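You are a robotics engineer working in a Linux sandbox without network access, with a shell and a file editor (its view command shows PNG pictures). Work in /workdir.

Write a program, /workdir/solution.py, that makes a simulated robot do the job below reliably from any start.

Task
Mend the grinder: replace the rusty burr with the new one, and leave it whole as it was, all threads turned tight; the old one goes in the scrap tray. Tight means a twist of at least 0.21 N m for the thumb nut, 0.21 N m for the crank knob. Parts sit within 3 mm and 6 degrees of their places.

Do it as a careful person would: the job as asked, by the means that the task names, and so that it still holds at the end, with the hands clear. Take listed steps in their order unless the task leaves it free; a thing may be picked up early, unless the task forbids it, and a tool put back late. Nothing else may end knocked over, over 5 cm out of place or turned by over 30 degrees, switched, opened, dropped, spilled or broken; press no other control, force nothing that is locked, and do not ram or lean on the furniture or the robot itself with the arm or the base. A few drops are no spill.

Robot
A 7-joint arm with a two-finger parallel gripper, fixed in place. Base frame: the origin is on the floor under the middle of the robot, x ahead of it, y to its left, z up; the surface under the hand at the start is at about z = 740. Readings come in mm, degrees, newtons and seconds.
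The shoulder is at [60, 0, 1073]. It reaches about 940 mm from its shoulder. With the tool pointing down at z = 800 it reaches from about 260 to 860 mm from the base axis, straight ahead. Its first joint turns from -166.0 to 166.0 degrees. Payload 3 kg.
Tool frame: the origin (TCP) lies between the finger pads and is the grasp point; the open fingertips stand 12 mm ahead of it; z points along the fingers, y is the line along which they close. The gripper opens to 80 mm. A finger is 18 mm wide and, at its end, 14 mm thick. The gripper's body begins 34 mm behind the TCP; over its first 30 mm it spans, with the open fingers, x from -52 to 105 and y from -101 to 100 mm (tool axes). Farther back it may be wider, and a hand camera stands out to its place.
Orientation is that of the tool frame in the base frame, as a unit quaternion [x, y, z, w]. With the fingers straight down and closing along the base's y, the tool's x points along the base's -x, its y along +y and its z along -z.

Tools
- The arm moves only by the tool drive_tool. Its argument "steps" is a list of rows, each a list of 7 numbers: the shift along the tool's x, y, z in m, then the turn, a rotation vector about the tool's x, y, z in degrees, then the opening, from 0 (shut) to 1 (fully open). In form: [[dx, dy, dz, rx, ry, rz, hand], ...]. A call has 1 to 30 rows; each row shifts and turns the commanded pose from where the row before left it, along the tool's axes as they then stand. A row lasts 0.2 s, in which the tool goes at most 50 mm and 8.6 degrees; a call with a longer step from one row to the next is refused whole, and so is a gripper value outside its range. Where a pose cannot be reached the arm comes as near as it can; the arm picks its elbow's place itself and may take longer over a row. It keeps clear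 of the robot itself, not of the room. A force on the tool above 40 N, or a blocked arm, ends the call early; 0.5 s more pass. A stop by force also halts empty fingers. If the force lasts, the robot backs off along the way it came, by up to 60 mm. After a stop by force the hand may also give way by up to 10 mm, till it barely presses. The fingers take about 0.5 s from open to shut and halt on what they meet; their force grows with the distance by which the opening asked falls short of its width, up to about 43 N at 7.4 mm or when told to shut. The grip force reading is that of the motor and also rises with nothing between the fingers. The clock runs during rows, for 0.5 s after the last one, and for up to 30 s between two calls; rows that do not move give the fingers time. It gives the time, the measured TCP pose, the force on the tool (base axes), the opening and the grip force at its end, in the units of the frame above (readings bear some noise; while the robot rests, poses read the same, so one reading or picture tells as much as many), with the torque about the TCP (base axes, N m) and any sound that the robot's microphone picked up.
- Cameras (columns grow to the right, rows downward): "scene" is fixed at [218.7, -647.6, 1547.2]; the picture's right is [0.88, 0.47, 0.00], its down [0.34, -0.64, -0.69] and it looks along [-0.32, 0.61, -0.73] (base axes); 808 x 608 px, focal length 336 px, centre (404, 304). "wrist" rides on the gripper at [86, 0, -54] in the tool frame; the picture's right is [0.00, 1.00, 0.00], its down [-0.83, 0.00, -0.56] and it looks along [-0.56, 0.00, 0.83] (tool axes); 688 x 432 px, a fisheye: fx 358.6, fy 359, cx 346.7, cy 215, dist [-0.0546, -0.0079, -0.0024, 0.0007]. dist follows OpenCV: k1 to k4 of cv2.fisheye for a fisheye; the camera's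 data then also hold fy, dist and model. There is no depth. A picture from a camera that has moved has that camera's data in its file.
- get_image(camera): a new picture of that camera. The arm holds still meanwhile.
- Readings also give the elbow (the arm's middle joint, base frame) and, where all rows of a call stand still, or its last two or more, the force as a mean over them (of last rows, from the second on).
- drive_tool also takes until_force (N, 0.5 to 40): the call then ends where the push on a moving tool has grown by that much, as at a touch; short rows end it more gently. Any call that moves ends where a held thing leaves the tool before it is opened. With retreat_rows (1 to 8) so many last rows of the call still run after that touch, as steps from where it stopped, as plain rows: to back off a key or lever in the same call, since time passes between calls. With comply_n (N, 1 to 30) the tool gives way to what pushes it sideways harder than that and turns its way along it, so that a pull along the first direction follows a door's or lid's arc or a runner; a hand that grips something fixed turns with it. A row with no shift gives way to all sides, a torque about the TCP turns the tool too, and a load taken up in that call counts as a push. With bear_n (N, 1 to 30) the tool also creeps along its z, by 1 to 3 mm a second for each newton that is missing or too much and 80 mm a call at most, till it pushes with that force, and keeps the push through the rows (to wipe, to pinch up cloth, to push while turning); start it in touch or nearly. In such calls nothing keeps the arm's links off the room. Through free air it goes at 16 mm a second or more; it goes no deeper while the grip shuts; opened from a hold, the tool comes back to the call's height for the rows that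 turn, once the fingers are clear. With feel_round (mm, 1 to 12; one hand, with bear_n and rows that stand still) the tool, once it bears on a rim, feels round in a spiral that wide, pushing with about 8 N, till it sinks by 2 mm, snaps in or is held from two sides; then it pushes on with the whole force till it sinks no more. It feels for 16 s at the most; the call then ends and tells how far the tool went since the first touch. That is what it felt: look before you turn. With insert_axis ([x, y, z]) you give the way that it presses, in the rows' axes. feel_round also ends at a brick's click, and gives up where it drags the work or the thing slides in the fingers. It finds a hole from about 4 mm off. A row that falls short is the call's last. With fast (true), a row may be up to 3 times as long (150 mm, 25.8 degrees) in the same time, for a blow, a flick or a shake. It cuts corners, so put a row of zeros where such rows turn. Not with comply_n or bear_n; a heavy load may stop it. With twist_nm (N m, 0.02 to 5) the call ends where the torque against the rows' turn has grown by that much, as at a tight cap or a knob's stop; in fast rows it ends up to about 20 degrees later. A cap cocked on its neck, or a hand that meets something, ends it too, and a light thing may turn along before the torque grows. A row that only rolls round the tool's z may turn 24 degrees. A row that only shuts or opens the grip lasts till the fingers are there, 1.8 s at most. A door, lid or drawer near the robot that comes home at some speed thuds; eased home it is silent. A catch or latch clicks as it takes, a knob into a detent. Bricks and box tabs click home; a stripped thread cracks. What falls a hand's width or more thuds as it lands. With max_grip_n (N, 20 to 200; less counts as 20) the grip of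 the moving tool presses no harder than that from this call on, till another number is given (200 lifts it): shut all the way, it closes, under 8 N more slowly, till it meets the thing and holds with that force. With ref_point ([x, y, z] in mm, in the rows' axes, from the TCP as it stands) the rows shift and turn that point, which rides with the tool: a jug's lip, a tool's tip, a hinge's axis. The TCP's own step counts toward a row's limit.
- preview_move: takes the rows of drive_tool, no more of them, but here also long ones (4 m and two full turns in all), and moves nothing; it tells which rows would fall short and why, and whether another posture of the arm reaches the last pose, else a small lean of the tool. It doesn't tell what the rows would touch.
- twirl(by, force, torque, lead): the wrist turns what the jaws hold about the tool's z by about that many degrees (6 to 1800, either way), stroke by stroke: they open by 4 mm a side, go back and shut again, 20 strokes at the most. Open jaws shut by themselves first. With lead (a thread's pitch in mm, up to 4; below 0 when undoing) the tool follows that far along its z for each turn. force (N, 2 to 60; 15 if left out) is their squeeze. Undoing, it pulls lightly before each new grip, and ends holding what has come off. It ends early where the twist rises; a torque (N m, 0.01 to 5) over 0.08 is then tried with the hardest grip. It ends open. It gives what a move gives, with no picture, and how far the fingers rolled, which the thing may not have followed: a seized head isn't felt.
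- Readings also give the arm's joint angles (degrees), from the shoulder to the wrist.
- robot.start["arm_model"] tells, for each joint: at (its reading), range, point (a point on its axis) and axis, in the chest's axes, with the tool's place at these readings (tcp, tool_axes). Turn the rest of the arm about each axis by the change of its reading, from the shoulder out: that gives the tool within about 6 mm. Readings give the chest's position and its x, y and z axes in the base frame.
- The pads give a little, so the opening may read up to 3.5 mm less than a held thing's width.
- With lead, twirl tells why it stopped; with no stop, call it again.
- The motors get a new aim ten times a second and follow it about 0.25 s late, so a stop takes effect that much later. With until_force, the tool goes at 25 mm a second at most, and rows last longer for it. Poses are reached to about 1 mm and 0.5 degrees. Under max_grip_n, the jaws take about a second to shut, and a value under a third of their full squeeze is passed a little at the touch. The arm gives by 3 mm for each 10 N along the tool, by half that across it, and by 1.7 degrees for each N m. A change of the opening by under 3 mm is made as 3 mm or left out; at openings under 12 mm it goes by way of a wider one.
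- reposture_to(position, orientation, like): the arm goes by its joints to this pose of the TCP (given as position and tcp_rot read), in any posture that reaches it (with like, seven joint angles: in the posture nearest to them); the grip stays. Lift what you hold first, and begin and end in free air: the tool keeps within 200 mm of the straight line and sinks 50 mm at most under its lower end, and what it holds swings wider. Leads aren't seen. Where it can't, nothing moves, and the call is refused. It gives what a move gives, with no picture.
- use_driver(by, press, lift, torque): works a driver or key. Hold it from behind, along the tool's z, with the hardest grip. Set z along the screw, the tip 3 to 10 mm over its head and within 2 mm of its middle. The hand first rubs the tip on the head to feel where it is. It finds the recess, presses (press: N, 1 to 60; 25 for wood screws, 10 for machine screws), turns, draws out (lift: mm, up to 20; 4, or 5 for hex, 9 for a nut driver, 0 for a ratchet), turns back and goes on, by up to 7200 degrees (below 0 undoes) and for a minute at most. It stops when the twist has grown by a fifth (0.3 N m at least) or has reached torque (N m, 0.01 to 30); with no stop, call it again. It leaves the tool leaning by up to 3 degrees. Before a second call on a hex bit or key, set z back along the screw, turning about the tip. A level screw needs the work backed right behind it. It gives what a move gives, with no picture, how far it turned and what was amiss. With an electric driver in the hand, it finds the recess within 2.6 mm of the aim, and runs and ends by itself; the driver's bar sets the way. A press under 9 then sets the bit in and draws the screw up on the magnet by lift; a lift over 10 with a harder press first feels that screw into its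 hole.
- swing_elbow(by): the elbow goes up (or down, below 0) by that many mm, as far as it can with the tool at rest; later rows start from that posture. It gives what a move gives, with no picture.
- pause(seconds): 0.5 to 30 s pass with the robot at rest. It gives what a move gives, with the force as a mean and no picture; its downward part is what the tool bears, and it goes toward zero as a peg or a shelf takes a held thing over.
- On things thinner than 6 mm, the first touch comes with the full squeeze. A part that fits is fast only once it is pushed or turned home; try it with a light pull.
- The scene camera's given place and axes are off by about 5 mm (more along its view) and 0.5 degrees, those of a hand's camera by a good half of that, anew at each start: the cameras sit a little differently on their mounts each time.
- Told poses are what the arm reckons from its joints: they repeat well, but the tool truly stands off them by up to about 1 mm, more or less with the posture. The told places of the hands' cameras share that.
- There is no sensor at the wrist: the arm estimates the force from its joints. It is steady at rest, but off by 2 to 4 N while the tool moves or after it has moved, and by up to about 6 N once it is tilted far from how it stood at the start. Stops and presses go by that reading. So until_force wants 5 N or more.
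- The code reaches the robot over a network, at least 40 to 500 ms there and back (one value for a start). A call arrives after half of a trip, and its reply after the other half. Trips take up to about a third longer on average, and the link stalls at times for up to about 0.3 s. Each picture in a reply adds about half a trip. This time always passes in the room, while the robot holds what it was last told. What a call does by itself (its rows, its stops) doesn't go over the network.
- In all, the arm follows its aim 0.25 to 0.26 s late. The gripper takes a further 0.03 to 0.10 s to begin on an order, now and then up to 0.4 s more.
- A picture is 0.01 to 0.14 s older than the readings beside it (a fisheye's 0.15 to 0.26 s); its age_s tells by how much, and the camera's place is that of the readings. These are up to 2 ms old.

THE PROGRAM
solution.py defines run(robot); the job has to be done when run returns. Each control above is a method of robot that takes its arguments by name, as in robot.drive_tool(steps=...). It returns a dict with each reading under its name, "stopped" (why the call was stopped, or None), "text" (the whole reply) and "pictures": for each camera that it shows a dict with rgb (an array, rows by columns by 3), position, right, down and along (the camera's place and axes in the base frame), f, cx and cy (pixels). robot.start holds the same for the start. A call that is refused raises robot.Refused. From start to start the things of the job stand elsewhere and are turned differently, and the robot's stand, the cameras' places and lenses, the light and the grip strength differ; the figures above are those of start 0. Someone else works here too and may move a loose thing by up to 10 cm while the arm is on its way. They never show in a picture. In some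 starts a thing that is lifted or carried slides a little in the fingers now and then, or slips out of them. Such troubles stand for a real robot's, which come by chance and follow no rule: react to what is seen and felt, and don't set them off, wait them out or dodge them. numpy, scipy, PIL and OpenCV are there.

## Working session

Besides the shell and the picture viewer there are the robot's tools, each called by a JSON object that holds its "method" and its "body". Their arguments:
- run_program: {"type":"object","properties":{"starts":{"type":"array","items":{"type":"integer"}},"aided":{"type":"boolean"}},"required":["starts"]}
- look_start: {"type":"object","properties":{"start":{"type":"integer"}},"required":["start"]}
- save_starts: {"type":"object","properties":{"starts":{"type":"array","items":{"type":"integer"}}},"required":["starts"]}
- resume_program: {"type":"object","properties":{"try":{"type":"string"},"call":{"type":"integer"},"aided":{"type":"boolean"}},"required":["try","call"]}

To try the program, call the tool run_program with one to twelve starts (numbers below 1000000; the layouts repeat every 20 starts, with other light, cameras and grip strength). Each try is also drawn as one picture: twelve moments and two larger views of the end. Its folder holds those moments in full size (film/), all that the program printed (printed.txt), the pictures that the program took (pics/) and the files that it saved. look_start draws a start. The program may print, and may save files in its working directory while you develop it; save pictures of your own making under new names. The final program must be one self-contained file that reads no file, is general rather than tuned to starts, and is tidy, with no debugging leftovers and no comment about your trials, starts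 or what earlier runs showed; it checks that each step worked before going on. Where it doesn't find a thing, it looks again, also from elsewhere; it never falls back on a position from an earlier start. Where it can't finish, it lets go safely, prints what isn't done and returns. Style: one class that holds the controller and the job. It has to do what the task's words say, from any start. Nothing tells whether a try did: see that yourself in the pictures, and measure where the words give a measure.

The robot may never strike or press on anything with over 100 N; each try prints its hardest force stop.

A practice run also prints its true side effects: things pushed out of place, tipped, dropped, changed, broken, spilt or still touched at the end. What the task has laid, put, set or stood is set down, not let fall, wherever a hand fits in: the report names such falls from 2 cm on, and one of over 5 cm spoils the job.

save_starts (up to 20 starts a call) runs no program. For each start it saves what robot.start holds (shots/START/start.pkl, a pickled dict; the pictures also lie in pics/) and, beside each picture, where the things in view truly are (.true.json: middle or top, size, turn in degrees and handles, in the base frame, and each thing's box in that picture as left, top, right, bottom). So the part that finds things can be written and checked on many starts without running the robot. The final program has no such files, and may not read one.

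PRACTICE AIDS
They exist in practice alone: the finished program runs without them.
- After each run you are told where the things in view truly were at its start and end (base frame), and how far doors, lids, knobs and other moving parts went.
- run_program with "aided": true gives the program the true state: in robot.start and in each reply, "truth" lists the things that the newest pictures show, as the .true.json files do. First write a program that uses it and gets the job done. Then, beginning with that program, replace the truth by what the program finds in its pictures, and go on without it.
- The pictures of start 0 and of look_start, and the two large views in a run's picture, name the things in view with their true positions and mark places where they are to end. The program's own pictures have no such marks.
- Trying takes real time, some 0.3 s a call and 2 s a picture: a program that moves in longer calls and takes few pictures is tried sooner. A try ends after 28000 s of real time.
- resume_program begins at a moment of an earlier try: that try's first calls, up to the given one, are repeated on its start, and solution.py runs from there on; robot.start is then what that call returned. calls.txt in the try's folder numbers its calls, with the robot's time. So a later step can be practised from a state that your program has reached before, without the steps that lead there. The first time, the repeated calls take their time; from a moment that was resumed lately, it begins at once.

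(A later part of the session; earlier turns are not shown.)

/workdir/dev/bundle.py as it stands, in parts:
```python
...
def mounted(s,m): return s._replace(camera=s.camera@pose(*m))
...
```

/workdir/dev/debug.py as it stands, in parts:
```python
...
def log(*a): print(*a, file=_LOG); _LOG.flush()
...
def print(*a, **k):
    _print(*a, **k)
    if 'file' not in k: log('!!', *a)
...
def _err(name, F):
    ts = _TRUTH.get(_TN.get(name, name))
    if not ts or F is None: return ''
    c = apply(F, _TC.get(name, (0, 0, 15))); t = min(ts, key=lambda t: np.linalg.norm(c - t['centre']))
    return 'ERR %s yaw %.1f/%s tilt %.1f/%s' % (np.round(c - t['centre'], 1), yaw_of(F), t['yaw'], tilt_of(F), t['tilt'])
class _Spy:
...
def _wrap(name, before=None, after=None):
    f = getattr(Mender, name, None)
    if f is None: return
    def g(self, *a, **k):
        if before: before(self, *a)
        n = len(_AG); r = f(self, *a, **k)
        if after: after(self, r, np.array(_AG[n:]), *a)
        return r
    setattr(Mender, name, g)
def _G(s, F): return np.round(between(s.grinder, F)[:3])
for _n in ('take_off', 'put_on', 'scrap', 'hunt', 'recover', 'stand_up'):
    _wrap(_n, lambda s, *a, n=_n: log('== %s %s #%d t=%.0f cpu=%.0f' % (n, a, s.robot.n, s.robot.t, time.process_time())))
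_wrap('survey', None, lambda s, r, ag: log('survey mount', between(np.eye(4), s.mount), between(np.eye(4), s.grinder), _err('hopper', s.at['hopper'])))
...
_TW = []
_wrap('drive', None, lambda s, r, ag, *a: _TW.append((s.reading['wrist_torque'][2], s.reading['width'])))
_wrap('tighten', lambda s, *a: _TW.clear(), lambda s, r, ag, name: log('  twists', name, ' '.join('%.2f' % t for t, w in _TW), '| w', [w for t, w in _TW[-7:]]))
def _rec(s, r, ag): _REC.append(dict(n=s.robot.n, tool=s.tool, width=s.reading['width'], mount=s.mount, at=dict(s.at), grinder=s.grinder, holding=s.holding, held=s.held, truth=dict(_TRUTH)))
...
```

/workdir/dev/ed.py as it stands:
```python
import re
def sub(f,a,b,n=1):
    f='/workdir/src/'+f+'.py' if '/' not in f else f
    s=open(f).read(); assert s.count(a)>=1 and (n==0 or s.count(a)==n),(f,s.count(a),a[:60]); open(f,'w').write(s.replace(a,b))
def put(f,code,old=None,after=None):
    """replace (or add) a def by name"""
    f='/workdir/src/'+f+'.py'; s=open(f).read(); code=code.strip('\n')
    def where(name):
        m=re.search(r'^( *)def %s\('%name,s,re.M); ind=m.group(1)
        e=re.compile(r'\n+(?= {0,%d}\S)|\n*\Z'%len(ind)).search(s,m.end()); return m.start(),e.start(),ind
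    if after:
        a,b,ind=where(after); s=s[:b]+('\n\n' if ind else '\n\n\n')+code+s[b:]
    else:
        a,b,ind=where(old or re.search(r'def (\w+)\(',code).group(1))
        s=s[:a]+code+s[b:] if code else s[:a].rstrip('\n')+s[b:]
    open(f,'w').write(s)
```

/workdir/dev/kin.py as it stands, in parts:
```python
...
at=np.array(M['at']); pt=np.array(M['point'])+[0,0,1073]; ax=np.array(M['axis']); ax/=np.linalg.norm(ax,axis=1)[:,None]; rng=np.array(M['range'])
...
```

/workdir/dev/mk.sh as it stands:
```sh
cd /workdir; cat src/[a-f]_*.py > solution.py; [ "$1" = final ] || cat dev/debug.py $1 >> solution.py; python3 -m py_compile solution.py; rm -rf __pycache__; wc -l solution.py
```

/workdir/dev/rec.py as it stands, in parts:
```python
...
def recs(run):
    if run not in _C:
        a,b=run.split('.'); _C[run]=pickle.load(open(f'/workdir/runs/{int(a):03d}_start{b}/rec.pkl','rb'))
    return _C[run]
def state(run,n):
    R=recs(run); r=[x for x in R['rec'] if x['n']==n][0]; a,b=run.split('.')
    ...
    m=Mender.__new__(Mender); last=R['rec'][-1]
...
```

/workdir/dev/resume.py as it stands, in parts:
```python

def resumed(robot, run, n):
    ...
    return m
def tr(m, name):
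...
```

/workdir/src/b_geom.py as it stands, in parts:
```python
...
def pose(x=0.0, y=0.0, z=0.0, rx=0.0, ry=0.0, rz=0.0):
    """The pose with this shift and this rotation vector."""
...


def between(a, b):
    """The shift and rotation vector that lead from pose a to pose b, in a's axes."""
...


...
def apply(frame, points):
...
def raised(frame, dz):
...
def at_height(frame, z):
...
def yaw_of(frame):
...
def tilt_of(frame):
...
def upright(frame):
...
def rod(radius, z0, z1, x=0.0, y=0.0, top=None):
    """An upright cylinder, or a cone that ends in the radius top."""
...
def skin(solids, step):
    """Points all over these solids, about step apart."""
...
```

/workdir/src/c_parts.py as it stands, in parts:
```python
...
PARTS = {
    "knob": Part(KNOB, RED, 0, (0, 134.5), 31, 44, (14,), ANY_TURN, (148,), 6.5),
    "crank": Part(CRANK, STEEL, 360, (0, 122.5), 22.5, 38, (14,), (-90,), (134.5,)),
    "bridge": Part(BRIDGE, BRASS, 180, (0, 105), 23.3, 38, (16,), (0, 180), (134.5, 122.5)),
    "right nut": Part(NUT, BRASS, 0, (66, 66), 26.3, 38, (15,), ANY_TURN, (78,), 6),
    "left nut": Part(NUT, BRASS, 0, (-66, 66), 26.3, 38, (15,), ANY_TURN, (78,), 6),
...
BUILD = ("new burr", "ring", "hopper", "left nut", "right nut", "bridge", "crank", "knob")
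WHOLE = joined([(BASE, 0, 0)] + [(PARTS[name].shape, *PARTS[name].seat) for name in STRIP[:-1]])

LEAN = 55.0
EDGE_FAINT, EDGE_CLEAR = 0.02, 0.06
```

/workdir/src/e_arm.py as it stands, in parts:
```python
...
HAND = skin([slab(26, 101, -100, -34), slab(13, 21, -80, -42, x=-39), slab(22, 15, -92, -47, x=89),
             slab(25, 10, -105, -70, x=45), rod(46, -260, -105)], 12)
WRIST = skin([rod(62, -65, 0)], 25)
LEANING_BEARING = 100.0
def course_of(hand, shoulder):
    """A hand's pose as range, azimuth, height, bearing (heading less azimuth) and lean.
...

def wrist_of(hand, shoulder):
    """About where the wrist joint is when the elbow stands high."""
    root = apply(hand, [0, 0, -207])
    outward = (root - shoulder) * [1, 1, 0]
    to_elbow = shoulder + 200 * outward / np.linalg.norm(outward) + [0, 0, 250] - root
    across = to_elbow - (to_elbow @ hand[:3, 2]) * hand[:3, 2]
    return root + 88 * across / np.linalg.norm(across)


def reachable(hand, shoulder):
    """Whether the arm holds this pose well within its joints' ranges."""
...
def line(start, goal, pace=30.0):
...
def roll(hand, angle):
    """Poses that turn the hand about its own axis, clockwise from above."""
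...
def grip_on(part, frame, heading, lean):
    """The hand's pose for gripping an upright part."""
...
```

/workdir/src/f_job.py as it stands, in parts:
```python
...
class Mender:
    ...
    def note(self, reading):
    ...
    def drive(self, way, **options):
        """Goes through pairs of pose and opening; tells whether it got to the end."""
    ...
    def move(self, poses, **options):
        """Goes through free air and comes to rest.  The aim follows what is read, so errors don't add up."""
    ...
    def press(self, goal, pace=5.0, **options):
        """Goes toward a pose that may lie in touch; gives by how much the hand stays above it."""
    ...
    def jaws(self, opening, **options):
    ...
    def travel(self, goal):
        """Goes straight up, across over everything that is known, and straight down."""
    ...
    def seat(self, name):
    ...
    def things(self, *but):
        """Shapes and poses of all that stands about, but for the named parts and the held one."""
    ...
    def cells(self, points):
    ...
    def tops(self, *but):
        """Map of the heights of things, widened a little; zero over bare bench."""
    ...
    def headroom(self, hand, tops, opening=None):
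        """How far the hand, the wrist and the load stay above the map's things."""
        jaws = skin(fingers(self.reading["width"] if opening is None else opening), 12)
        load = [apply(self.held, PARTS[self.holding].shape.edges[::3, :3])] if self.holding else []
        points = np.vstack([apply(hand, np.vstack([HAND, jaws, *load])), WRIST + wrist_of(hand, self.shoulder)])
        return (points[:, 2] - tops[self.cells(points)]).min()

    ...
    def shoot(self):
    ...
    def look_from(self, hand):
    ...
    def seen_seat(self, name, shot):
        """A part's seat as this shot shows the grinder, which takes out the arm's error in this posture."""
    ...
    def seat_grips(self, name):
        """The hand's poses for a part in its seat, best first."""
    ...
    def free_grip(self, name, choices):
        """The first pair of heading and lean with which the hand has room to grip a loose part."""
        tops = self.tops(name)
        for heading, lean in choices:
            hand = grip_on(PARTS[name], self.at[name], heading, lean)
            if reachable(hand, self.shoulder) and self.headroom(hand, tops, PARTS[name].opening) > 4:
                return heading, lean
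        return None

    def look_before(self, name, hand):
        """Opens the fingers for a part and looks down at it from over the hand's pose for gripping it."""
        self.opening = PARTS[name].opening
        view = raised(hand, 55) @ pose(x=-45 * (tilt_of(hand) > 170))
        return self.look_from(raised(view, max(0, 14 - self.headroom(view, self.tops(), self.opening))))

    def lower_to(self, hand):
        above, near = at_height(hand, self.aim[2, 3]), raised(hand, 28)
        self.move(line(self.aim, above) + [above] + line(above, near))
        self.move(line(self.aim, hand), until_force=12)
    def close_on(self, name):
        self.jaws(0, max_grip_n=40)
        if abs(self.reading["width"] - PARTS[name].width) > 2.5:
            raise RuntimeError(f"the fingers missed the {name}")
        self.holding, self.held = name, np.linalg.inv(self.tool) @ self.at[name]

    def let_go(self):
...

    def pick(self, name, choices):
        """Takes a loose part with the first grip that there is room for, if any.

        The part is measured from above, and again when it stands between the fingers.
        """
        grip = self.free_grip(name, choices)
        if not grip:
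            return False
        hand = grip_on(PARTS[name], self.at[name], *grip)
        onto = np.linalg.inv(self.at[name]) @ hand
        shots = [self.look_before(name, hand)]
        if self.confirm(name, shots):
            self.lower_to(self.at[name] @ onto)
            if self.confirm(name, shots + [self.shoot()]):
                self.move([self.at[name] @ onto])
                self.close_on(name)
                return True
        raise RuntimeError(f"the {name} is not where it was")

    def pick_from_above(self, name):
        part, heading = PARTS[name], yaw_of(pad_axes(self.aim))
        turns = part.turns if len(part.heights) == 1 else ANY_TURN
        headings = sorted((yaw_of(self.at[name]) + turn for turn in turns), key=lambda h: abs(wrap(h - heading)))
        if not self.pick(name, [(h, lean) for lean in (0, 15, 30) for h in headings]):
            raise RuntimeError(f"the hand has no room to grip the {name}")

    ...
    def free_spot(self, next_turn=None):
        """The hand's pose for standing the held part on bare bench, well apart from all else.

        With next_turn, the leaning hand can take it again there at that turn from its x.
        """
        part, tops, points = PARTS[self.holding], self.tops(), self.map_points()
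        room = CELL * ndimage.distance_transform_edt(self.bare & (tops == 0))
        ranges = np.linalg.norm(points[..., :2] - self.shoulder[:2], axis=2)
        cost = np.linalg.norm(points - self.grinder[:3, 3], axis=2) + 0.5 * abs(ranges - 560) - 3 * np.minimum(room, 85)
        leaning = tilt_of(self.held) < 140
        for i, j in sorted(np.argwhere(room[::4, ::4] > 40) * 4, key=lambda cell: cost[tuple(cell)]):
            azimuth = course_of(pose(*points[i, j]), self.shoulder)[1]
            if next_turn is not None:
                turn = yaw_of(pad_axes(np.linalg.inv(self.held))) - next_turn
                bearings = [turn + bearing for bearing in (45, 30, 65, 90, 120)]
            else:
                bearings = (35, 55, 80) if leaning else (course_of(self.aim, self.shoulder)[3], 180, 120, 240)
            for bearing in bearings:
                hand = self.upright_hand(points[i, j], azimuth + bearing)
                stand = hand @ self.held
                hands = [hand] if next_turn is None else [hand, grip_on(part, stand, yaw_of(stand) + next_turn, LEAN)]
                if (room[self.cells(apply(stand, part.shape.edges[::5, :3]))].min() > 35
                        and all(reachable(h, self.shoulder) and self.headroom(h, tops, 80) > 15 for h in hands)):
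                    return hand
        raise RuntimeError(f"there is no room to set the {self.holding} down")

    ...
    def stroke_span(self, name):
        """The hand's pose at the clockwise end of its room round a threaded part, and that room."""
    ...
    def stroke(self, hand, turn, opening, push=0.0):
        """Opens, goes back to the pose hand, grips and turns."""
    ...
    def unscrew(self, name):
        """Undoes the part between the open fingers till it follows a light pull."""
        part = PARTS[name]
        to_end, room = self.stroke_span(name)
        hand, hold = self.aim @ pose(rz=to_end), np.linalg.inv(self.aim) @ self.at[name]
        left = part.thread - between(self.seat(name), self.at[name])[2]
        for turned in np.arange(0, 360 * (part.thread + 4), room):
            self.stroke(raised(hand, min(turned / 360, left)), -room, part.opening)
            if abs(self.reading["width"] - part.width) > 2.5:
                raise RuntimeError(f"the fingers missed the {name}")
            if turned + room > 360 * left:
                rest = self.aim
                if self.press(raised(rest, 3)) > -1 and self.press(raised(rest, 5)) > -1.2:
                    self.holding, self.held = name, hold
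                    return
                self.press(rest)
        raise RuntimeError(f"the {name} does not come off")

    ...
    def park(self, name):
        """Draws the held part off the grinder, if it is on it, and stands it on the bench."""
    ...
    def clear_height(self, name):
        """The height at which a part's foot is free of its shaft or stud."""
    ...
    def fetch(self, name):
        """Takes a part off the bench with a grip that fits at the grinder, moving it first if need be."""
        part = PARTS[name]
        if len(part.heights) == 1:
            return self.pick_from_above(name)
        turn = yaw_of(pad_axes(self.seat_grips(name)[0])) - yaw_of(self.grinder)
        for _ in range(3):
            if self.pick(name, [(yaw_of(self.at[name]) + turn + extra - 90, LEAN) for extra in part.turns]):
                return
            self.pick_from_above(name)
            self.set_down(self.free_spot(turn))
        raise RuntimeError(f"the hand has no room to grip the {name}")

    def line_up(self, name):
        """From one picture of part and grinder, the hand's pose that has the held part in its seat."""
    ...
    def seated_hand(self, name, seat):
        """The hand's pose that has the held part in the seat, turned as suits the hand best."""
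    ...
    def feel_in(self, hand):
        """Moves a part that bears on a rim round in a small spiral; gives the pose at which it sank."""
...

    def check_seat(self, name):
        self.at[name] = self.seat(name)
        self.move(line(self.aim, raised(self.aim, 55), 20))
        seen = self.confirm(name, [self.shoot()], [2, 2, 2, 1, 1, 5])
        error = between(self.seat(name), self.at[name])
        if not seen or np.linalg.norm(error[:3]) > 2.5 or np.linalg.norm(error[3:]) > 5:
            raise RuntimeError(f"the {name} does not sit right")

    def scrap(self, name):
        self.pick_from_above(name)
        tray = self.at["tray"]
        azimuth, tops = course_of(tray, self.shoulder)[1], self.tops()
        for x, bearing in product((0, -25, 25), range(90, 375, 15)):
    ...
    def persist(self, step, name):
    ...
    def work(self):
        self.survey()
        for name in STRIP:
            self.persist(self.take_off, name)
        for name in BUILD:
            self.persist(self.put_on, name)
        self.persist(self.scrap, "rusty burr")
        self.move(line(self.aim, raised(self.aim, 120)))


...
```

```bash
cd /workdir && sed 's/array//g; s/  */ /g' runs/019_start0/log.txt | cut -c1-220; ls runs/019_start0/pics | tail -3
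```

```text
[66.9 0.6 87.3] tilt 0.2 [-1.1, -1.6, 0.2] [0.19, -0.12, -0.02] 38.2 [ 39. 36. -5. 105. 5. 39. -104.] (([66.3, 1. , 80.3]), 66.0, 0) (([-0.9, 0.3, 83.3]), -45.0, 2)
[66.7 -0.5 85.4] tilt 0.2 [-0.5, 0.3, -0.9] [-0.04, -0.11, -0.01] 38.2 [ 39. 36. -5. 105. 5. 39. -104.] (([66.3, 1. , 80.3]), 66.0, 0) (([-0.9, 0.3, 83.3]), -45.0, 2)
[65.7 0.6 84.6] tilt 0.1 [1.2, 1.8, 2.2] [0.03, 0.07, 0.09] 25.4 [ 47. 37. -14. 104. 13. 40. -63.] (([66.3, 1. , 79.3]), -25.0, 0) (([-0.9, 0.3, 83.3]), -45.0, 2)
[66.1 0.2 84.3] tilt 0.2 [-3.2, 0.5, 3.0] [-0.11, -0.01, 0.01] 25.4 [ 46. 37. -13. 104. 12. 40. -63.] (([66.3, 1. , 79.3]), -115.0, 0) (([-0.9, 0.3, 83.3]), -45.0, 2)
[65.6 0.6 84.1] tilt 0.3 [-3.4, -1.4, 3.1] [0.06, -0.03, -0.07] 25.4 [ 46. 37. -13. 104. 12. 40. -62.] (([66.3, 1. , 79.3]), 155.0, 0) (([-0.9, 0.3, 83.3]), -45.0, 2)
[65.6 0.6 83.9] tilt 0.3 [-3.6, 1.4, 2.7] [-0.18, -0.1, -0.01] 25.4 [ 45. 37. -12. 104. 11. 40. -62.] (([66.3, 1. , 79.3]), 65.0, 0) (([-0.9, 0.3, 83.3]), -45.0, 2)
[65.5 0.7 83.6] tilt 0.2 [-1.5, 0.0, 3.7] [0.01, -0.26, -0.19] 25.4 [ 45. 37. -12. 104. 11. 40. -62.] (([66.3, 1. , 78.3]), -25.0, 0) (([-0.9, 0.3, 83.3]), -45.0, 2)
[65.5 0.6 83.6] tilt 0.1 [0.1, 1.8, 3.6] [-0.03, -0.09, 0.08] 25.4 [ 45. 37. -11. 104. 11. 40. -62.] (([66.3, 1. , 78.3]), -115.0, 0) (([-0.9, 0.3, 83.3]), -45.0, 2)
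[65.7 0.6 83.1] tilt 0.2 [-0.9, 3.2, 3.5] [-0.3, 0.0, 0.03] 25.4 [ 44. 37. -11. 104. 11. 39. -61.] (([66.3, 1. , 78.3]), 155.0, 0) (([-0.9, 0.3, 83.3]), -45.0, 2)
[65.3 0.6 82.6] tilt 0.3 [4.1, 4.8, 0.0] [-0.06, 0.34, 0.06] 25.4 [ 44. 37. -11. 104. 10. 40. -61.] (([66.3, 1. , 78.3]), 65.0, 0) (([-0.9, 0.3, 83.3]), -45.0, 2)
[65.9 0.6 81.8] tilt 0.3 [-2.0, 3.0, -0.2] [-0.08, -0.19, -0.1] 25.4 [ 44. 37. -10. 104. 10. 39. -60.] (([66.3, 1. , 77.3]), -25.0, 0) (([-0.9, 0.3, 83.3]), -45.0, 2)
[66.1 0.4 82.1] tilt 0.3 [-0.4, -0.6, 1.5] [0.31, 0.05, -0.13] 25.4 [ 44. 37. -11. 104. 10. 39. -61.] (([66.3, 1. , 77.3]), -115.0, 0) (([-0.9, 0.3, 83.3]), -45.0, 2)
[66.2 0.3 81.8] tilt 0.0 [-3.8, 1.5, 2.1] [-0.07, -0.33, 0.53] 25.4 [ 44. 37. -11. 105. 10. 39. -62.] (([66.3, 1. , 77.3]), 158.0, 0) (([-0.9, 0.3, 83.3]), -45.0, 2)
[67.1 -1. 81.2] tilt 0.3 [-1.0, -3.1, 1.5] [0.16, 0.41, -0.08] 26.7 [ 44. 37. -11. 105. 10. 39. -61.] (([66.3, 1. , 77.3]), 102.0, 0) (([-0.9, 0.3, 83.3]), -45.0, 2)
[66.8 -0.8 81. ] tilt 0.0 [-2.1, -3.4, 2.6] [0.25, -0.1, 0.11] 27.3 [ 44. 37. -10. 105. 10. 39. -61.] (([66.3, 1. , 77.3]), 93.0, 0) (([-0.9, 0.3, 83.3]), -45.0, 2)
[74.2 -8.5 78.5] tilt 0.9 [-8.0, -25.0, 3.3] [-0.12, -0.04, 0.25] 24.4 [ 44. 37. -11. 105. 10. 39. -61.] (([66.3, 1. , 77.3]), 91.0, 0) (([-0.9, 0.3, 83.3]), -45.0, 2)
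[66.9 -0.8 80.9] tilt 0.1 [1.6, -1.4, 2.7] [-0.19, 0.18, 0.03] 27.3 [ 43. 37. -10. 105. 10. 39. -61.] (([66.3, 1. , 77.3]), 86.0, 0) (([-0.9, 0.3, 83.3]), -45.0, 2)
[66.7 -0.6 81. ] tilt 0.2 [0.3, -1.1, 5.0] [-0.07, 0.19, 0.3] 27.3 [ 43. 37. -10. 105. 9. 39. -61.] (([66.3, 1. , 77.3]), 83.0, 0) (([-0.9, 0.3, 83.3]), -45.0, 2)
[71.9 -6.8 78.9] tilt 1.6 [-5.4, -18.9, 5.6] [-0.37, 0.28, 0.78] 28.3 [ 43. 37. -11. 104. 10. 41. -62.] (([66.3, 1. , 77.3]), 84.0, 0) (([-0.9, 0.3, 83.3]), -45.0, 2)
[72.2 -7. 79. ] tilt 1.6 [-5.3, -17.2, 5.6] [-0.2, 0.44, 0.47] 28.1 [ 42. 37. -10. 105. 9. 40. -62.] (([66.3, 1. , 77.3]), 84.0, 0) (([-0.9, 0.3, 83.3]), -45.0, 2)
[71.5 -6.6 79. ] tilt 1.5 [-8.4, -17.2, 6.7] [-0.36, 0.08, 0.47] 29.0 [ 42. 37. -9. 104. 8. 40. -61.] (([66.3, 1. , 77.3]), 84.0, 0) (([-0.9, 0.3, 83.3]), -45.0, 2)
476_wrist.png
478_wrist.json
478_wrist.png
```

```bash
cd /workdir && cat > /tmp/x.py <<'E'
def run(robot):
    m = resumed(robot, '018_start0', 384); name = 'right nut'; part = PARTS[name]
    home = m.seated_hand(name, m.seat(name))
    m.let_go(); m.at[name] = at_height(home @ m.held, m.at[name][2, 3])
    m.move([grip_on(part, m.at[name], yaw_of(m.seat_grips(name)[0]), 0)])
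    hand = m.aim @ pose(rz=-46)
    def T(): return '%5.2f' % m.reading['wrist_torque'][2]
    for k in range(15):
        turn = 92 if k < 9 else 32
        m.stroke(raised(hand, -min(k, 10) / 4), turn, 38, 1.0); a = [T()]; w = m.reading['width']
        m.jaws(0); a.append(T())
        m.note(m.robot.pause(seconds=1)); a.append(T())
        m.jaws(38); a.append('| ' + T())
        m.jaws(38); a.append(T())
        m.note(m.robot.pause(seconds=1)); a.append(T())
        m.robot.get_image(camera='wrist')
        log(*a, w, tr(m, name), tr(m, 'left nut'))
    log(m.reading['text'], list(m.reading))
E
sh dev/mk.sh "dev/resume.py /tmp/x.py"
```

```text
1237 solution.py
```

{"method": "resume_program", "body": {"try": "018_start0", "call": 384, "aided": true}}

```text
start 0: the program ran to its end; ended at 1074 s after 107 calls; force stops 0; side effects: none; picture: runs/020_start0/film.png
truly, at the start (base frame, mm): new burr middle [660.0, 313.0, 755.0], turned -158.0 degrees; ring burr middle [550.0, 409.0, 787.0], turned -45.0 degrees; grinder hopper middle [550.0, 409.0, 822.0], turned -45.0 degrees; bearing bridge middle [550.0, 409.0, 854.0], turned -45.0 degrees; grinder crank middle [578.0, 437.0, 890.0], turned -45.0 degrees; thumb nut middle [503.0, 455.0, 814.0], turned -45.0 degrees; thumb nut middle [597.0, 362.0, 814.0], turned -45.0 degrees; crank knob middle [550.0, 409.0, 884.0], turned -45.0 degrees; scrap tray top [424.0, 678.0, 744.0], turned -153.0 degrees; scrap tray middle [424.0, 678.0, 752.0], turned -63.0 degrees
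truly, at the end (base frame, mm): ring burr middle [550.0, 409.0, 788.0], turned -45.0 degrees; grinder hopper middle [549.0, 409.0, 823.0], turned -45.0 degrees; bearing bridge middle [353.0, 465.0, 749.0], turned -27.0 degrees; grinder crank middle [609.0, 187.0, 768.0], turned -128.0 degrees; thumb nut middle [503.0, 456.0, 812.0], turned 140.0 degrees; thumb nut middle [597.0, 362.0, 817.0], turned 171.0 degrees; crank knob middle [453.0, 277.0, 750.0], turned -45.0 degrees; rusty burr middle [267.0, 380.0, 755.0], turned -8.0 degrees; scrap tray top [424.0, 678.0, 744.0], turned -153.0 degrees; leaflet middle [829.0, 509.0, 873.0], turned -51.0 degrees; scrap tray middle [424.0, 678.0, 752.0], turned -63.0 degrees
```

```bash
cd /workdir && sed 's/array//g' runs/020_start0/log.txt | cut -c1-220
```

```text
 0.03  0.02  0.03 | -0.01 -0.01 -0.01 25.4 (([66.3,  1. , 79.3]), -25.0, 0) (([-66.6,   1. ,  72.3]), 140.0, 1)
-0.08 -0.09 -0.09 | -0.05 -0.05 -0.05 25.4 (([66.3,  1. , 79.3]), -115.0, 0) (([-66.6,   1. ,  72.3]), 140.0, 1)
 0.01 -0.04 -0.03 |  0.05  0.05  0.05 25.4 (([66.3,  1. , 79.3]), 155.0, 0) (([-66.6,   1. ,  72.3]), 140.0, 1)
-0.01 -0.02 -0.03 |  0.01  0.01  0.01 25.4 (([66.3,  1. , 79.3]), 66.0, 0) (([-66.6,   1. ,  72.3]), 140.0, 1)
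-0.13 -0.11 -0.11 | -0.08 -0.08 -0.08 25.4 (([66.3,  1. , 78.3]), -25.0, 0) (([-66.6,   1. ,  72.3]), 140.0, 1)
-0.17 -0.19 -0.17 | -0.20 -0.20 -0.19 25.4 (([66.3,  1. , 78.3]), -115.0, 0) (([-66.6,   1. ,  72.3]), 140.0, 1)
-0.08 -0.10 -0.09 | -0.07 -0.08 -0.07 25.4 (([66.3,  1. , 78.3]), 155.0, 0) (([-66.6,   1. ,  72.3]), 140.0, 1)
 0.09  0.11  0.09 |  0.10  0.10  0.10 25.4 (([66.3,  1. , 78.3]), 65.0, 0) (([-66.6,   1. ,  72.3]), 140.0, 1)
-0.03 -0.05 -0.05 |  0.12  0.11  0.11 25.4 (([66.3,  1. , 77.3]), -25.0, 0) (([-66.6,   1. ,  72.3]), 140.0, 1)
-0.02 -0.04 -0.05 | -0.05 -0.05 -0.05 25.4 (([66.3,  1. , 77.3]), -55.0, 0) (([-66.6,   1. ,  72.3]), 140.0, 1)
-0.14 -0.10 -0.10 | -0.05 -0.05 -0.05 26.7 (([66.3,  1. , 77.3]), -88.0, 0) (([-66.6,   1. ,  72.3]), 140.0, 1)
-0.16 -0.15 -0.15 | -0.13 -0.13 -0.13 27.3 (([66.3,  1. , 77.3]), -121.0, 0) (([-66.6,   1. ,  72.3]), 140.0, 1)
-0.08 -0.07 -0.07 | -0.10 -0.10 -0.11 25.4 (([66.3,  1. , 77.3]), -143.0, 0) (([-66.6,   1. ,  72.3]), 140.0, 0)
 0.12  0.04  0.05 |  0.04  0.04  0.04 26.9 (([66.3,  1. , 77.3]), -176.0, 0) (([-66.6,   1. ,  72.3]), 140.0, 0)
 0.14  0.05 -0.02 | -0.04 -0.04 -0.04 25.4 (([66.3,  1. , 77.3]), 171.0, 0) (([-66.6,   1. ,  72.3]), 140.0, 0)
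clock: 1074.0
position: [596.3, 361.0, 821.6]
tcp_rot: [0.963, -0.268, 0.001, 0.001]
contact_force: [1.3, -0.4, 0.8]
mean force: [1.3, -0.39, 0.75]
wrist_torque: [-0.14, 0.12, -0.04]
width: 38.4
gripper_force: 0.0
joint angles: [32.8, 36.6, 1.2, 104.8, -1.4, 38.6, -114.0]
elbow: [273.2, 140.1, 1277.0]
chest position: [0.1, -0.0, 1073.1]
chest axes: [[1.0, 0.0, 0.0], [0.0, 1.0, 0.0], [0.0, 0.0, 1.0]]
stops so far: 1, the hardest at 40 N ['stopped', 'text', 'clock', 'position', 'tcp_rot', 'contact_force', 'mean force', 'wrist_torque', 'width', 'gripper_force', 'joint angles', 'elbow', 'chest position', 'chest axes', '
```

```bash
cd /workdir && cat dev/kin.py; cat > dev/g13.py <<'E'
exec(open('dev/rec.py').read())
for run in ('18.13','18.6'):
    r=recs(run)['rec'][-1]; m,s=state(run,r['n']); name='new burr'; tops=m.tops(name); az=course_of(m.at[name],m.shoulder)
    print(run,az[:2],between(m.grinder,m.at[name])[:2])
    for lean in (0,15,30,40,55):
        out=[]
        for b in (-60,-40,-20,0,15,40,60):
            h=grip_on(PARTS[name],m.at[name],az[1]+b,lean); out.append('%4d:%3.0f/%4.0f'%(b,np.linalg.norm(wrist_of(h,m.shoulder)-m.shoulder),m.headroom(h,tops,44)))
        print(lean,*out)
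    i,j=m.cells(m.at[name][:3,3]); print((m.backdrop[i,j:j+40:2]-740).clip(0))
E
python3 dev/g13.py; sed -n 417,424p runs/018_start7/calls.txt
```

```text
import numpy as np, pickle
from scipy.spatial.transform import Rotation as Rot
M = pickle.load(open('/workdir/shots/0/start.pkl','rb'))['arm_model']
at=np.array(M['at']); pt=np.array(M['point'])+[0,0,1073]; ax=np.array(M['axis']); ax/=np.linalg.norm(ax,axis=1)[:,None]; rng=np.array(M['range'])
def fk(q):
    R=np.eye(3); t=np.zeros(3); P=[];A=[]
    for i in range(7):
        p=R@pt[i]+t; a=R@ax[i]; P.append(p);A.append(a)
        Q=Rot.from_rotvec(a*np.radians(q[i]-at[i])).as_matrix()
        R=Q@R; t=Q@(t-p)+p
    return R@(np.array(M['tcp'])+[0,0,1073])+t, R@np.array(M['tool_axes']).T, np.array(P), np.array(A)
def down(yaw, pitch=0.0):
    c, s = np.cos(np.radians(yaw)), np.sin(np.radians(yaw))
    return np.array([[c, s, 0], [s, -c, 0], [0, 0, -1.0]]) @ Rot.from_euler('y', -pitch, degrees=True).as_matrix()
def jac(q):
    p,R,P,A=fk(q)
    return np.vstack([np.cross(A,p-P).T/1000, A.T])
def ik(p,R,q,fix=None,it=60):
    q=np.array(q,float)
    for _ in range(it):
        p0,R0,P,A=fk(q)
        e=np.r_[(p-p0)/1000,Rot.from_matrix(R@R0.T).as_rotvec()]
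        if np.linalg.norm(e)<1e-4: return q
        J=np.vstack([np.cross(A,p0-P).T/1000, A.T])
        if fix is not None: J[:,fix]=0
        d=np.degrees(J.T@np.linalg.solve(J@J.T+1e-4*np.eye(6),e))
        q+=d*min(1,15/np.abs(d).max())
    return None
if __name__=='__main__':
    np.set_printoptions(precision=1,suppress=True,linewidth=200)
    for q in ([-26.6, 78.9, 48.3, 82.0, -83.4, -3.7, -166.3],[-31.8, 78.5, 64.4, 117.5, -158.9, 33.4, -91.7],[-3.7, 73.3, 62.6, 128.9, -157.6, 62.8, -68.6],[1.1, 36.9, 43.2, 105.5, -32.2, 50.4, -166.0],[-0.3, 37.3, 45.0, 105.4, -33.4, 51.7, -165.6],[47.7, 16.9, -8.9, 99.4, 2.9, 64.0, -7.2],[-36.5, 59.9, 74.1, 123.4, -139.1, 28.4, -94.2]):
        p,R,P,A=fk(q); print(p,'elbow',P[3],'wrist',P[5],'j7',P[6], 'null', 100*np.linalg.svd(jac(q))[2][-1])
    for c,yaw in (([550,409],-45),([578,-100],-90),([621,480],-45),([373,-444],-135)):
        print(c)
        for q5 in range(-160,161,20):
            for seed in ([yaw+90,40,0,110,q5,-10,-180-q5],[yaw+90-50,60,60,110,q5,10,-180-q5],[yaw+90+50,60,-60,110,q5,10,-180-q5]):
                q=ik(np.r_[c,803],down(yaw+90,-55),seed,4)
                if q is not None:
                    q[6]=(q[6]+225)%360-225
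                    if np.all(q>rng[:,0]) and np.all(q<rng[:,1]):
                        P=fk(q)[2]; print('  ',q,'elbow',P[3],'wrist',P[5]); break
18.13 [836.84  78.2 ] [ 30.42 141.25]
0  -60:755/  21  -40:755/  25  -20:755/  25    0:755/  25   15:755/  25   40:755/  25   60:755/  21
15  -60:733/  11  -40:720/   3  -20:712/  -3    0:709/  -5   15:711/  -4   40:720/   3   60:733/  11
30  -60:720/  -4  -40:698/ -19  -20:684/ -36    0:678/ -47   15:681/ -40   40:698/ -19   60:720/  -4
40  -60:716/ -14  -40:691/ -28  -20:678/ -50    0:667/ -80   15:675/ -58   40:691/ -28   60:716/ -14
55  -60:714/ -12  -40:685/ -78  -20:685/ -68    0:722/ -78   15:692/ -68   40:685/ -78   60:714/ -12
[  0.     0.     0.     0.     0.     0.     0.     0.     0.     0.     0.     0.    36.92  58.92  80.92 102.92 113.92 113.92 135.92 157.92]
18.6 [829.48  38.05] [ 42.34 138.14]
0  -60:747/   6  -40:747/  25  -20:747/  19    0:747/  -3   15:747/  -3   40:747/  25   60:747/  21
15  -60:726/  11  -40:713/   3  -20:705/  -3    0:702/  -5   15:704/  -3   40:713/   3   60:726/  11
30  -60:713/ -17  -40:691/ -19  -20:676/ -36    0:671/ -47   15:674/ -40   40:691/ -19   60:713/   3
40  -60:709/ -66  -40:684/ -27  -20:671/ -49    0:660/ -80   15:668/ -57   40:684/ -57   60:709/  -4
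55  -60:707/ -91  -40:678/ -32  -20:679/ -78    0:715/ -78   15:685/ -43   40:678/ -91   60:707/ -21
[  0.     0.     0.     0.     0.     0.     0.     0.     0.     0.    37.46  59.46  81.46 103.46 125.46 125.46 125.46 147.46 169.46 191.46]
417 1095.9 s drive_tool
418 1099.0 s drive_tool
419 1099.4 s get_image
420 1102.7 s drive_tool
421 1104.0 s drive_tool
422 1107.3 s drive_tool
423 1107.7 s get_image
424 1111.1 s drive_tool
```

View /workdir/runs/018_start7/film.png

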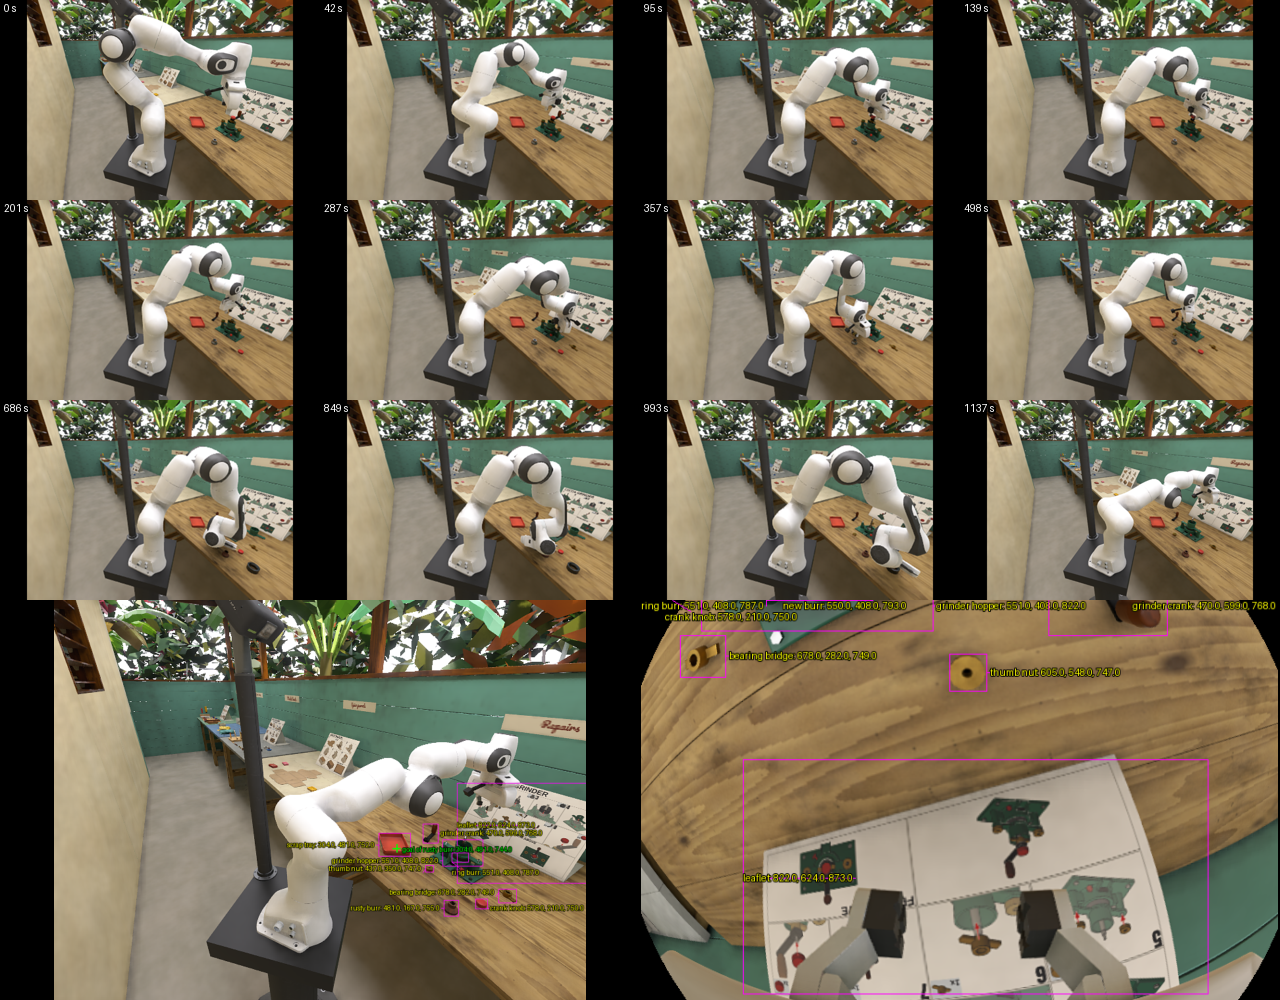

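```bash
cd /workdir && cat > /tmp/e.py <<'E'
exec(open('dev/ed.py').read())
sub('e_arm','WRIST = skin([rod(62, -65, 0)], 25)','WRIST = skin([rod(55, -46, 125)], 18)')
put('e_arm','''
def wrist_of(hand, shoulder):
    """About where the wrist joint is when the elbow stands high, with z along its axis."""
    root, along = apply(hand, [0, 0, -207]), hand[:3, 2]
    outward = (root - shoulder) * [1, 1, 0]
    axis = np.cross(along, shoulder + 200 * outward / np.linalg.norm(outward) + [0, 0, 250] - root)
    axis /= np.linalg.norm(axis)
    across = np.cross(axis, along)
    return np.vstack([np.column_stack([along, across, axis, root + 88 * across]), [0, 0, 0, 1]])
''')
put('e_arm','''
def spare_reach(hand, shoulder):
    """By how much a pose lies within the arm's reach; below zero if a joint's range forbids it."""
    bearing, lean = course_of(hand, shoulder)[3:]
    turnable = 8 < bearing < 140 if lean > 40 else 68 < bearing < 378
    stretch = np.linalg.norm(wrist_of(hand, shoulder)[:3, 3] - shoulder)
    return min(stretch - 300, 714 - stretch) if turnable else -1.0
''',old='reachable')
sub('f_job','''        points = np.vstack([apply(hand, np.vstack([HAND, jaws, *load])), WRIST + wrist_of(hand, self.shoulder)])''','''        wrist = apply(wrist_of(hand, self.shoulder), WRIST)
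        points = np.vstack([apply(hand, np.vstack([HAND, jaws, *load])), wrist])''')
put('f_job','''
    def free_grip(self, name, choices, least):
        """Of pairs of heading and lean for gripping a loose part, the first with ample room, or else the roomiest."""
        tops = self.tops(name)
        hands = [grip_on(PARTS[name], self.at[name], *choice) for choice in choices]
        rooms = [min(spare_reach(hand, self.shoulder), self.headroom(hand, tops, PARTS[name].opening), 15)
                 for hand in hands]
        return hands[np.argmax(rooms)] if max(rooms) > least else None
''')
put('f_job','''
    def look_before(self, name, hand):
        """Opens the fingers for a part and looks down at it from over the hand's pose for gripping it."""
        self.opening = PARTS[name].opening
        view = raised(hand, 55)
        if tilt_of(hand) > 175 and spare_reach(view @ pose(x=-45), self.shoulder) > 15:
            view = view @ pose(x=-45)
        return self.look_from(raised(view, max(0, 14 - self.headroom(view, self.tops(), self.opening))))
''')
sub('f_job','def pick(self, name, choices):','def pick(self, name, choices, least):')
sub('f_job','''        grip = self.free_grip(name, choices)
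        if not grip:
            return False
        hand = grip_on(PARTS[name], self.at[name], *grip)
''','''        hand = self.free_grip(name, choices, least)
        if hand is None:
            return False
''')
sub('f_job','Takes a loose part with the first grip that there is room for, if any.','Takes a loose part with one of the grips, if any leaves the least room asked.')
sub('f_job','for lean in (0, 15, 30) for h in headings]):','for lean in (0, 10, 15, 20, 25, 35) for h in headings], 1):')
sub('f_job','for extra in part.turns]):','for extra in part.turns], 10):')
sub('f_job','''                        and all(reachable(h, self.shoulder) and self.headroom(h, tops, 80) > 15 for h in hands)):''','''                        and min(spare_reach(h, self.shoulder) for h in hands) > 55
                        and min(self.headroom(h, tops, 80) for h in hands) > 15):''')
sub('f_job','if reachable(hand, self.shoulder) and self.headroom','if spare_reach(hand, self.shoulder) > 5 and self.headroom')
sub('c_parts','26.3, 38, (15,)','26.3, 38, (16.5,)',2)

put('f_job','''
    def stroke(self, name, hand, turn, push=0.0):
        """Opens, goes back to the pose hand, grips the part and turns it."""
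        back = course_of(self.aim, self.shoulder)[3] - course_of(hand, self.shoulder)[3]
        here, gripping = hand @ pose(rz=-back), raised(hand, -push)
        way = [(step, PARTS[name].opening) for step in [self.aim, here, *roll(here, back)]]
        self.twist(name, way + [(step, 0) for step in [hand, gripping, *roll(gripping, turn)]])

    def twist(self, name, way):
        if not self.drive(way, max_grip_n=GRIP):
            raise RuntimeError(f"the hand was stopped while turning the {name}")
        if abs(self.reading["width"] - PARTS[name].width) > 2.5:
            raise RuntimeError(f"the fingers missed the {name}")
''')
sub('f_job','''            self.stroke(raised(hand, min(turned / 360, left)), -room, part.opening)
            if abs(self.reading["width"] - part.width) > 2.5:
                raise RuntimeError(f"the fingers missed the {name}")
''','''            self.stroke(name, raised(hand, min(turned / 360, left)), -room)
''')
sub('f_job','max_grip_n=40','max_grip_n=GRIP')
sub('c_parts','LEAN = 55.0\n','LEAN = 55.0\nGRIP = 40.0\nTIGHT = 0.32\n')
put('f_job','''
    def run_down(self, name):
        """Screws the part between the open fingers on, till it is just short of bearing."""
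        to_end, room = self.stroke_span(name)
        hand = self.aim @ pose(rz=to_end - room)
        for turned in np.arange(0, 360 * (PARTS[name].thread - 0.1) - room, room):
            self.stroke(name, raised(hand, -turned / 360), room, 2 if turned < 540 else 0.6)
        self.jaws(PARTS[name].opening)

    def tighten(self, name):
        """Turns a threaded part in short steps, till it has twice held a twist well over what is asked.

        The twist is the drop in the torque reading on letting go, which takes out the arm's friction.
        """
        self.reach_into_grinder(name)
        hand, held = self.aim @ pose(rz=-31), 0
        for _ in range(24):
            self.stroke(name, hand, 62)
            twist = self.reading["wrist_torque"][2]
            self.jaws(PARTS[name].opening)
            held += twist - self.reading["wrist_torque"][2] > TIGHT
            if held == 2:
                return self.check_seat(name)
        raise RuntimeError(f"the {name} does not get tight")
''',old='tighten')
put('f_job','''
    def reach_into_grinder(self, name):
        """Brings the open fingers round a part that is on the grinder."""
        seat = self.seat(name)
        hand = upright(self.at[name]) @ np.linalg.inv(seat) @ self.seat_grips(name)[0]
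        drift = self.seen_seat(name, self.look_before(name, hand)) @ np.linalg.inv(seat)
        self.at[name] = drift @ self.at[name]
        self.lower_to(drift @ hand)

    def take_off(self, name):
        if name not in self.mounted:
            return
        self.reach_into_grinder(name)
        if PARTS[name].thread:
            self.unscrew(name)
        else:
            self.close_on(name)
        self.park(name)
''',old='take_off')
put('f_job','''
    def sink(self, home, height):
        """Lowers the held part to this height over its seat, feeling it in wherever it catches.

        Takes and gives the hand's pose that has the part in its seat.
        """
        for _ in range(4):
            goal = raised(home, height)
            far = self.aim[2, 3] > goal[2, 3] + 8
            if (self.press(goal, 8, until_force=12) if far else self.press(goal, 3)) < 1.3:
                return home
            bearing = at_height(home, self.tool[2, 3] - 3)
            if self.press(bearing, 3) > 1.3:
                home = at_height(self.feel_in(bearing), home[2, 3])
        raise RuntimeError(f"the {self.holding} keeps catching")

    def put_on(self, name):
        part, seat = PARTS[name], self.seat(name)
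        self.take_off(name)
        self.fetch(name)
        self.travel(raised(self.seated_hand(name, seat), self.clear_height(name) - seat[2, 3]))
        self.mounted.add(name)
        home, rims = self.line_up(name), np.subtract(part.rims, part.seat[1])
        self.move([at_height(home, self.aim[2, 3])])
        self.sink(home, rims[0] + 4)
        home = self.line_up(name)
        for rim in rims:
            home = self.sink(self.sink(home, rim + 2.5), rim - 3)
        home = self.sink(home, part.thread + 3)
        if not 0.5 < self.press(raised(home, part.thread - 2.5), 3) < 4.5:
            raise RuntimeError(f"the {name} does not come to rest at the right height")
        self.let_go()
        if part.thread:
            self.move([grip_on(part, raised(home @ self.held, part.thread), yaw_of(self.seat_grips(name)[0]), 0)])
            self.run_down(name)
        self.check_seat(name)
''',old='put_on')
put('f_job','''
    def check_seat(self, name):
        """Lifts the hand and looks whether a part is in its seat.  Only touch tells a burr's height and turn."""
        part, seat = PARTS[name], self.seat(name)
        self.at[name] = seat
        self.move(line(self.aim, raised(self.aim, 55), 20))
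        slack = [2, 2, 2 if len(part.heights) == 1 else 0.1, 1, 1, 5 if part.period > 90 else 1e-3]
        sure, frame = best_fit([self.shoot()], part.shape, [seat], slack, self.things(name))
        error = between(seat, frame)
        if sure < 0.4 or np.linalg.norm(error[:3]) > 2.8 or np.linalg.norm(error[3:]) > 5:
            raise RuntimeError(f"the {name} does not sit right")
''')
sub('f_job','''        for name in BUILD:
            self.persist(self.put_on, name)
''','''        for name in BUILD:
            self.persist(self.put_on, name)
            for threaded in TIGHTEN_AFTER.get(name, ()):
                self.persist(self.tighten, threaded)
''')
sub('c_parts','WHOLE = joined','''# The nuts are tightened by turns once both are down; one nut tightened alone would cock the hopper.
TIGHTEN_AFTER = {"right nut": ("right nut", "left nut", "right nut"), "knob": ("knob",)}
WHOLE = joined''')
sub('/workdir/dev/debug.py',"('take_off', 'put_on', 'scrap', 'hunt', 'recover', 'stand_up')","('persist', 'hunt', 'recover', 'stand_up')")
sub('/workdir/dev/debug.py',"(n, a, s.robot.n","(n, ' '.join(getattr(x, '__name__', x) for x in a), s.robot.n")
sub('/workdir/dev/debug.py',"    setattr(Mender, name, g)","    g.__name__ = name; setattr(Mender, name, g)")
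sub('/workdir/dev/debug.py',"""_wrap('tighten', lambda s, *a: _TW.clear(), lambda s, r, ag, name: log('  twists', name, ' '.join('%.2f' % t for t, w in _TW), '| w', [w for t, w in _TW[-7:]]))""","""_wrap('reach_into_grinder', None, lambda *a: _TW.clear()); _wrap('put_on', None, lambda *a: _TW.clear()); _wrap('run_down', lambda *a: _TW.clear(), lambda *a: (log('  run', ' '.join('%.1f' % t for t, w in _TW)), _TW.clear()))
_wrap('check_seat', lambda s, name: PARTS[name].thread and _TW and log('  twists', name, ' '.join('%.2f(%.1f)' % (a[0] - b[0], a[1]) for a, b in zip(_TW[::2], _TW[1::2]))))
_bf = best_fit
def best_fit(shots, shape, starts, *a, **k):
    r = _bf(shots, shape, starts, *a, **k)
    import sys
    f = sys._getframe(1)
    if f.f_code.co_name == 'check_seat': log('  #%d seat %.2f' % (f.f_locals['self'].robot.n, r[0]), between(starts[0], r[1]).round(1), _err(f.f_locals['name'], r[1]))
    return r""")
E
python3 /tmp/e.py; sh dev/mk.sh
cat > dev/g13.py <<'E'
exec(open('dev/rec.py').read())
for run in ('18.13','18.6'):
    r=recs(run)['rec'][-1]; m,s=state(run,r['n']); name='new burr'; tops=m.tops(name); az=course_of(m.at[name],m.shoulder)
    print(run,az[:2],between(m.grinder,m.at[name])[:2])
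    for lean in (10,15,20,25,35):
        out=[]
        for b in (-60,-45,-30,-15,0,15,30,45):
            h=grip_on(PARTS[name],m.at[name],az[1]+b,lean); out.append('%4d:%3.0f/%4.0f'%(b,spare_reach(h,m.shoulder),m.headroom(h,tops,44)))
        print(lean,*out)
E
python3 dev/g13.py
```

```text
1243 solution.py
18.13 [836.84  78.2 ] [ 30.42 141.25]
10  -60:-26/  16  -45:-19/  34  -30:-14/  30  -15:-10/  27    0: -9/  26   15:-10/  26   30: -1/  29   45: -1/  33
15  -60:-19/  13  -45: -9/  25  -30: -2/  12  -15:  3/   6    0:  5/   5   15:  3/   5   30: -1/  20   45: -1/  28
20  -60:-14/  10  -45: -1/  18  -30:  9/   1  -15: 15/  -5    0: 17/  -7   15: 15/  -6   30: -1/  -1   45: -1/  21
25  -60: -9/   7  -45:  6/   3  -30: 17/  -8  -15: 25/ -17    0: 27/ -20   15: 25/ -18   30: -1/ -10   45: -1/   7
35  -60: -4/  -0  -45: 15/ -13  -30: 29/ -27  -15: 38/ -36    0: 43/ -38   15: 38/ -38   30: -1/ -31   45: -1/  -7
18.6 [829.48  38.05] [ 42.34 138.14]
10  -60:-18/  10  -45:-11/  31  -30: -6/  28  -15: -3/  25    0: -2/  26   15: -3/  28   30: -1/  32   45: -1/  16
15  -60:-12/  20  -45: -2/  22  -30:  6/   4  -15: 10/   3    0: 12/   5   15: 10/   8   30: -1/  14   45: -1/  13
20  -60: -6/  20  -45:  6/   3  -30: 16/  -7  -15: 22/ -10    0: 24/  -7   15: 22/  -2   30: -1/   7   45: -1/  10
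25  -60: -2/   6  -45: 13/ -10  -30: 25/ -18  -15: 32/ -23    0: 35/ -20   15: 32/ -15   30: -1/   1   45: -1/   7
35  -60:  4/ -50  -45: 23/ -23  -30: 36/ -41  -15: 45/ -42    0: 50/ -38   15: 45/ -33   30: -1/ -21   45: -1/ -50
```

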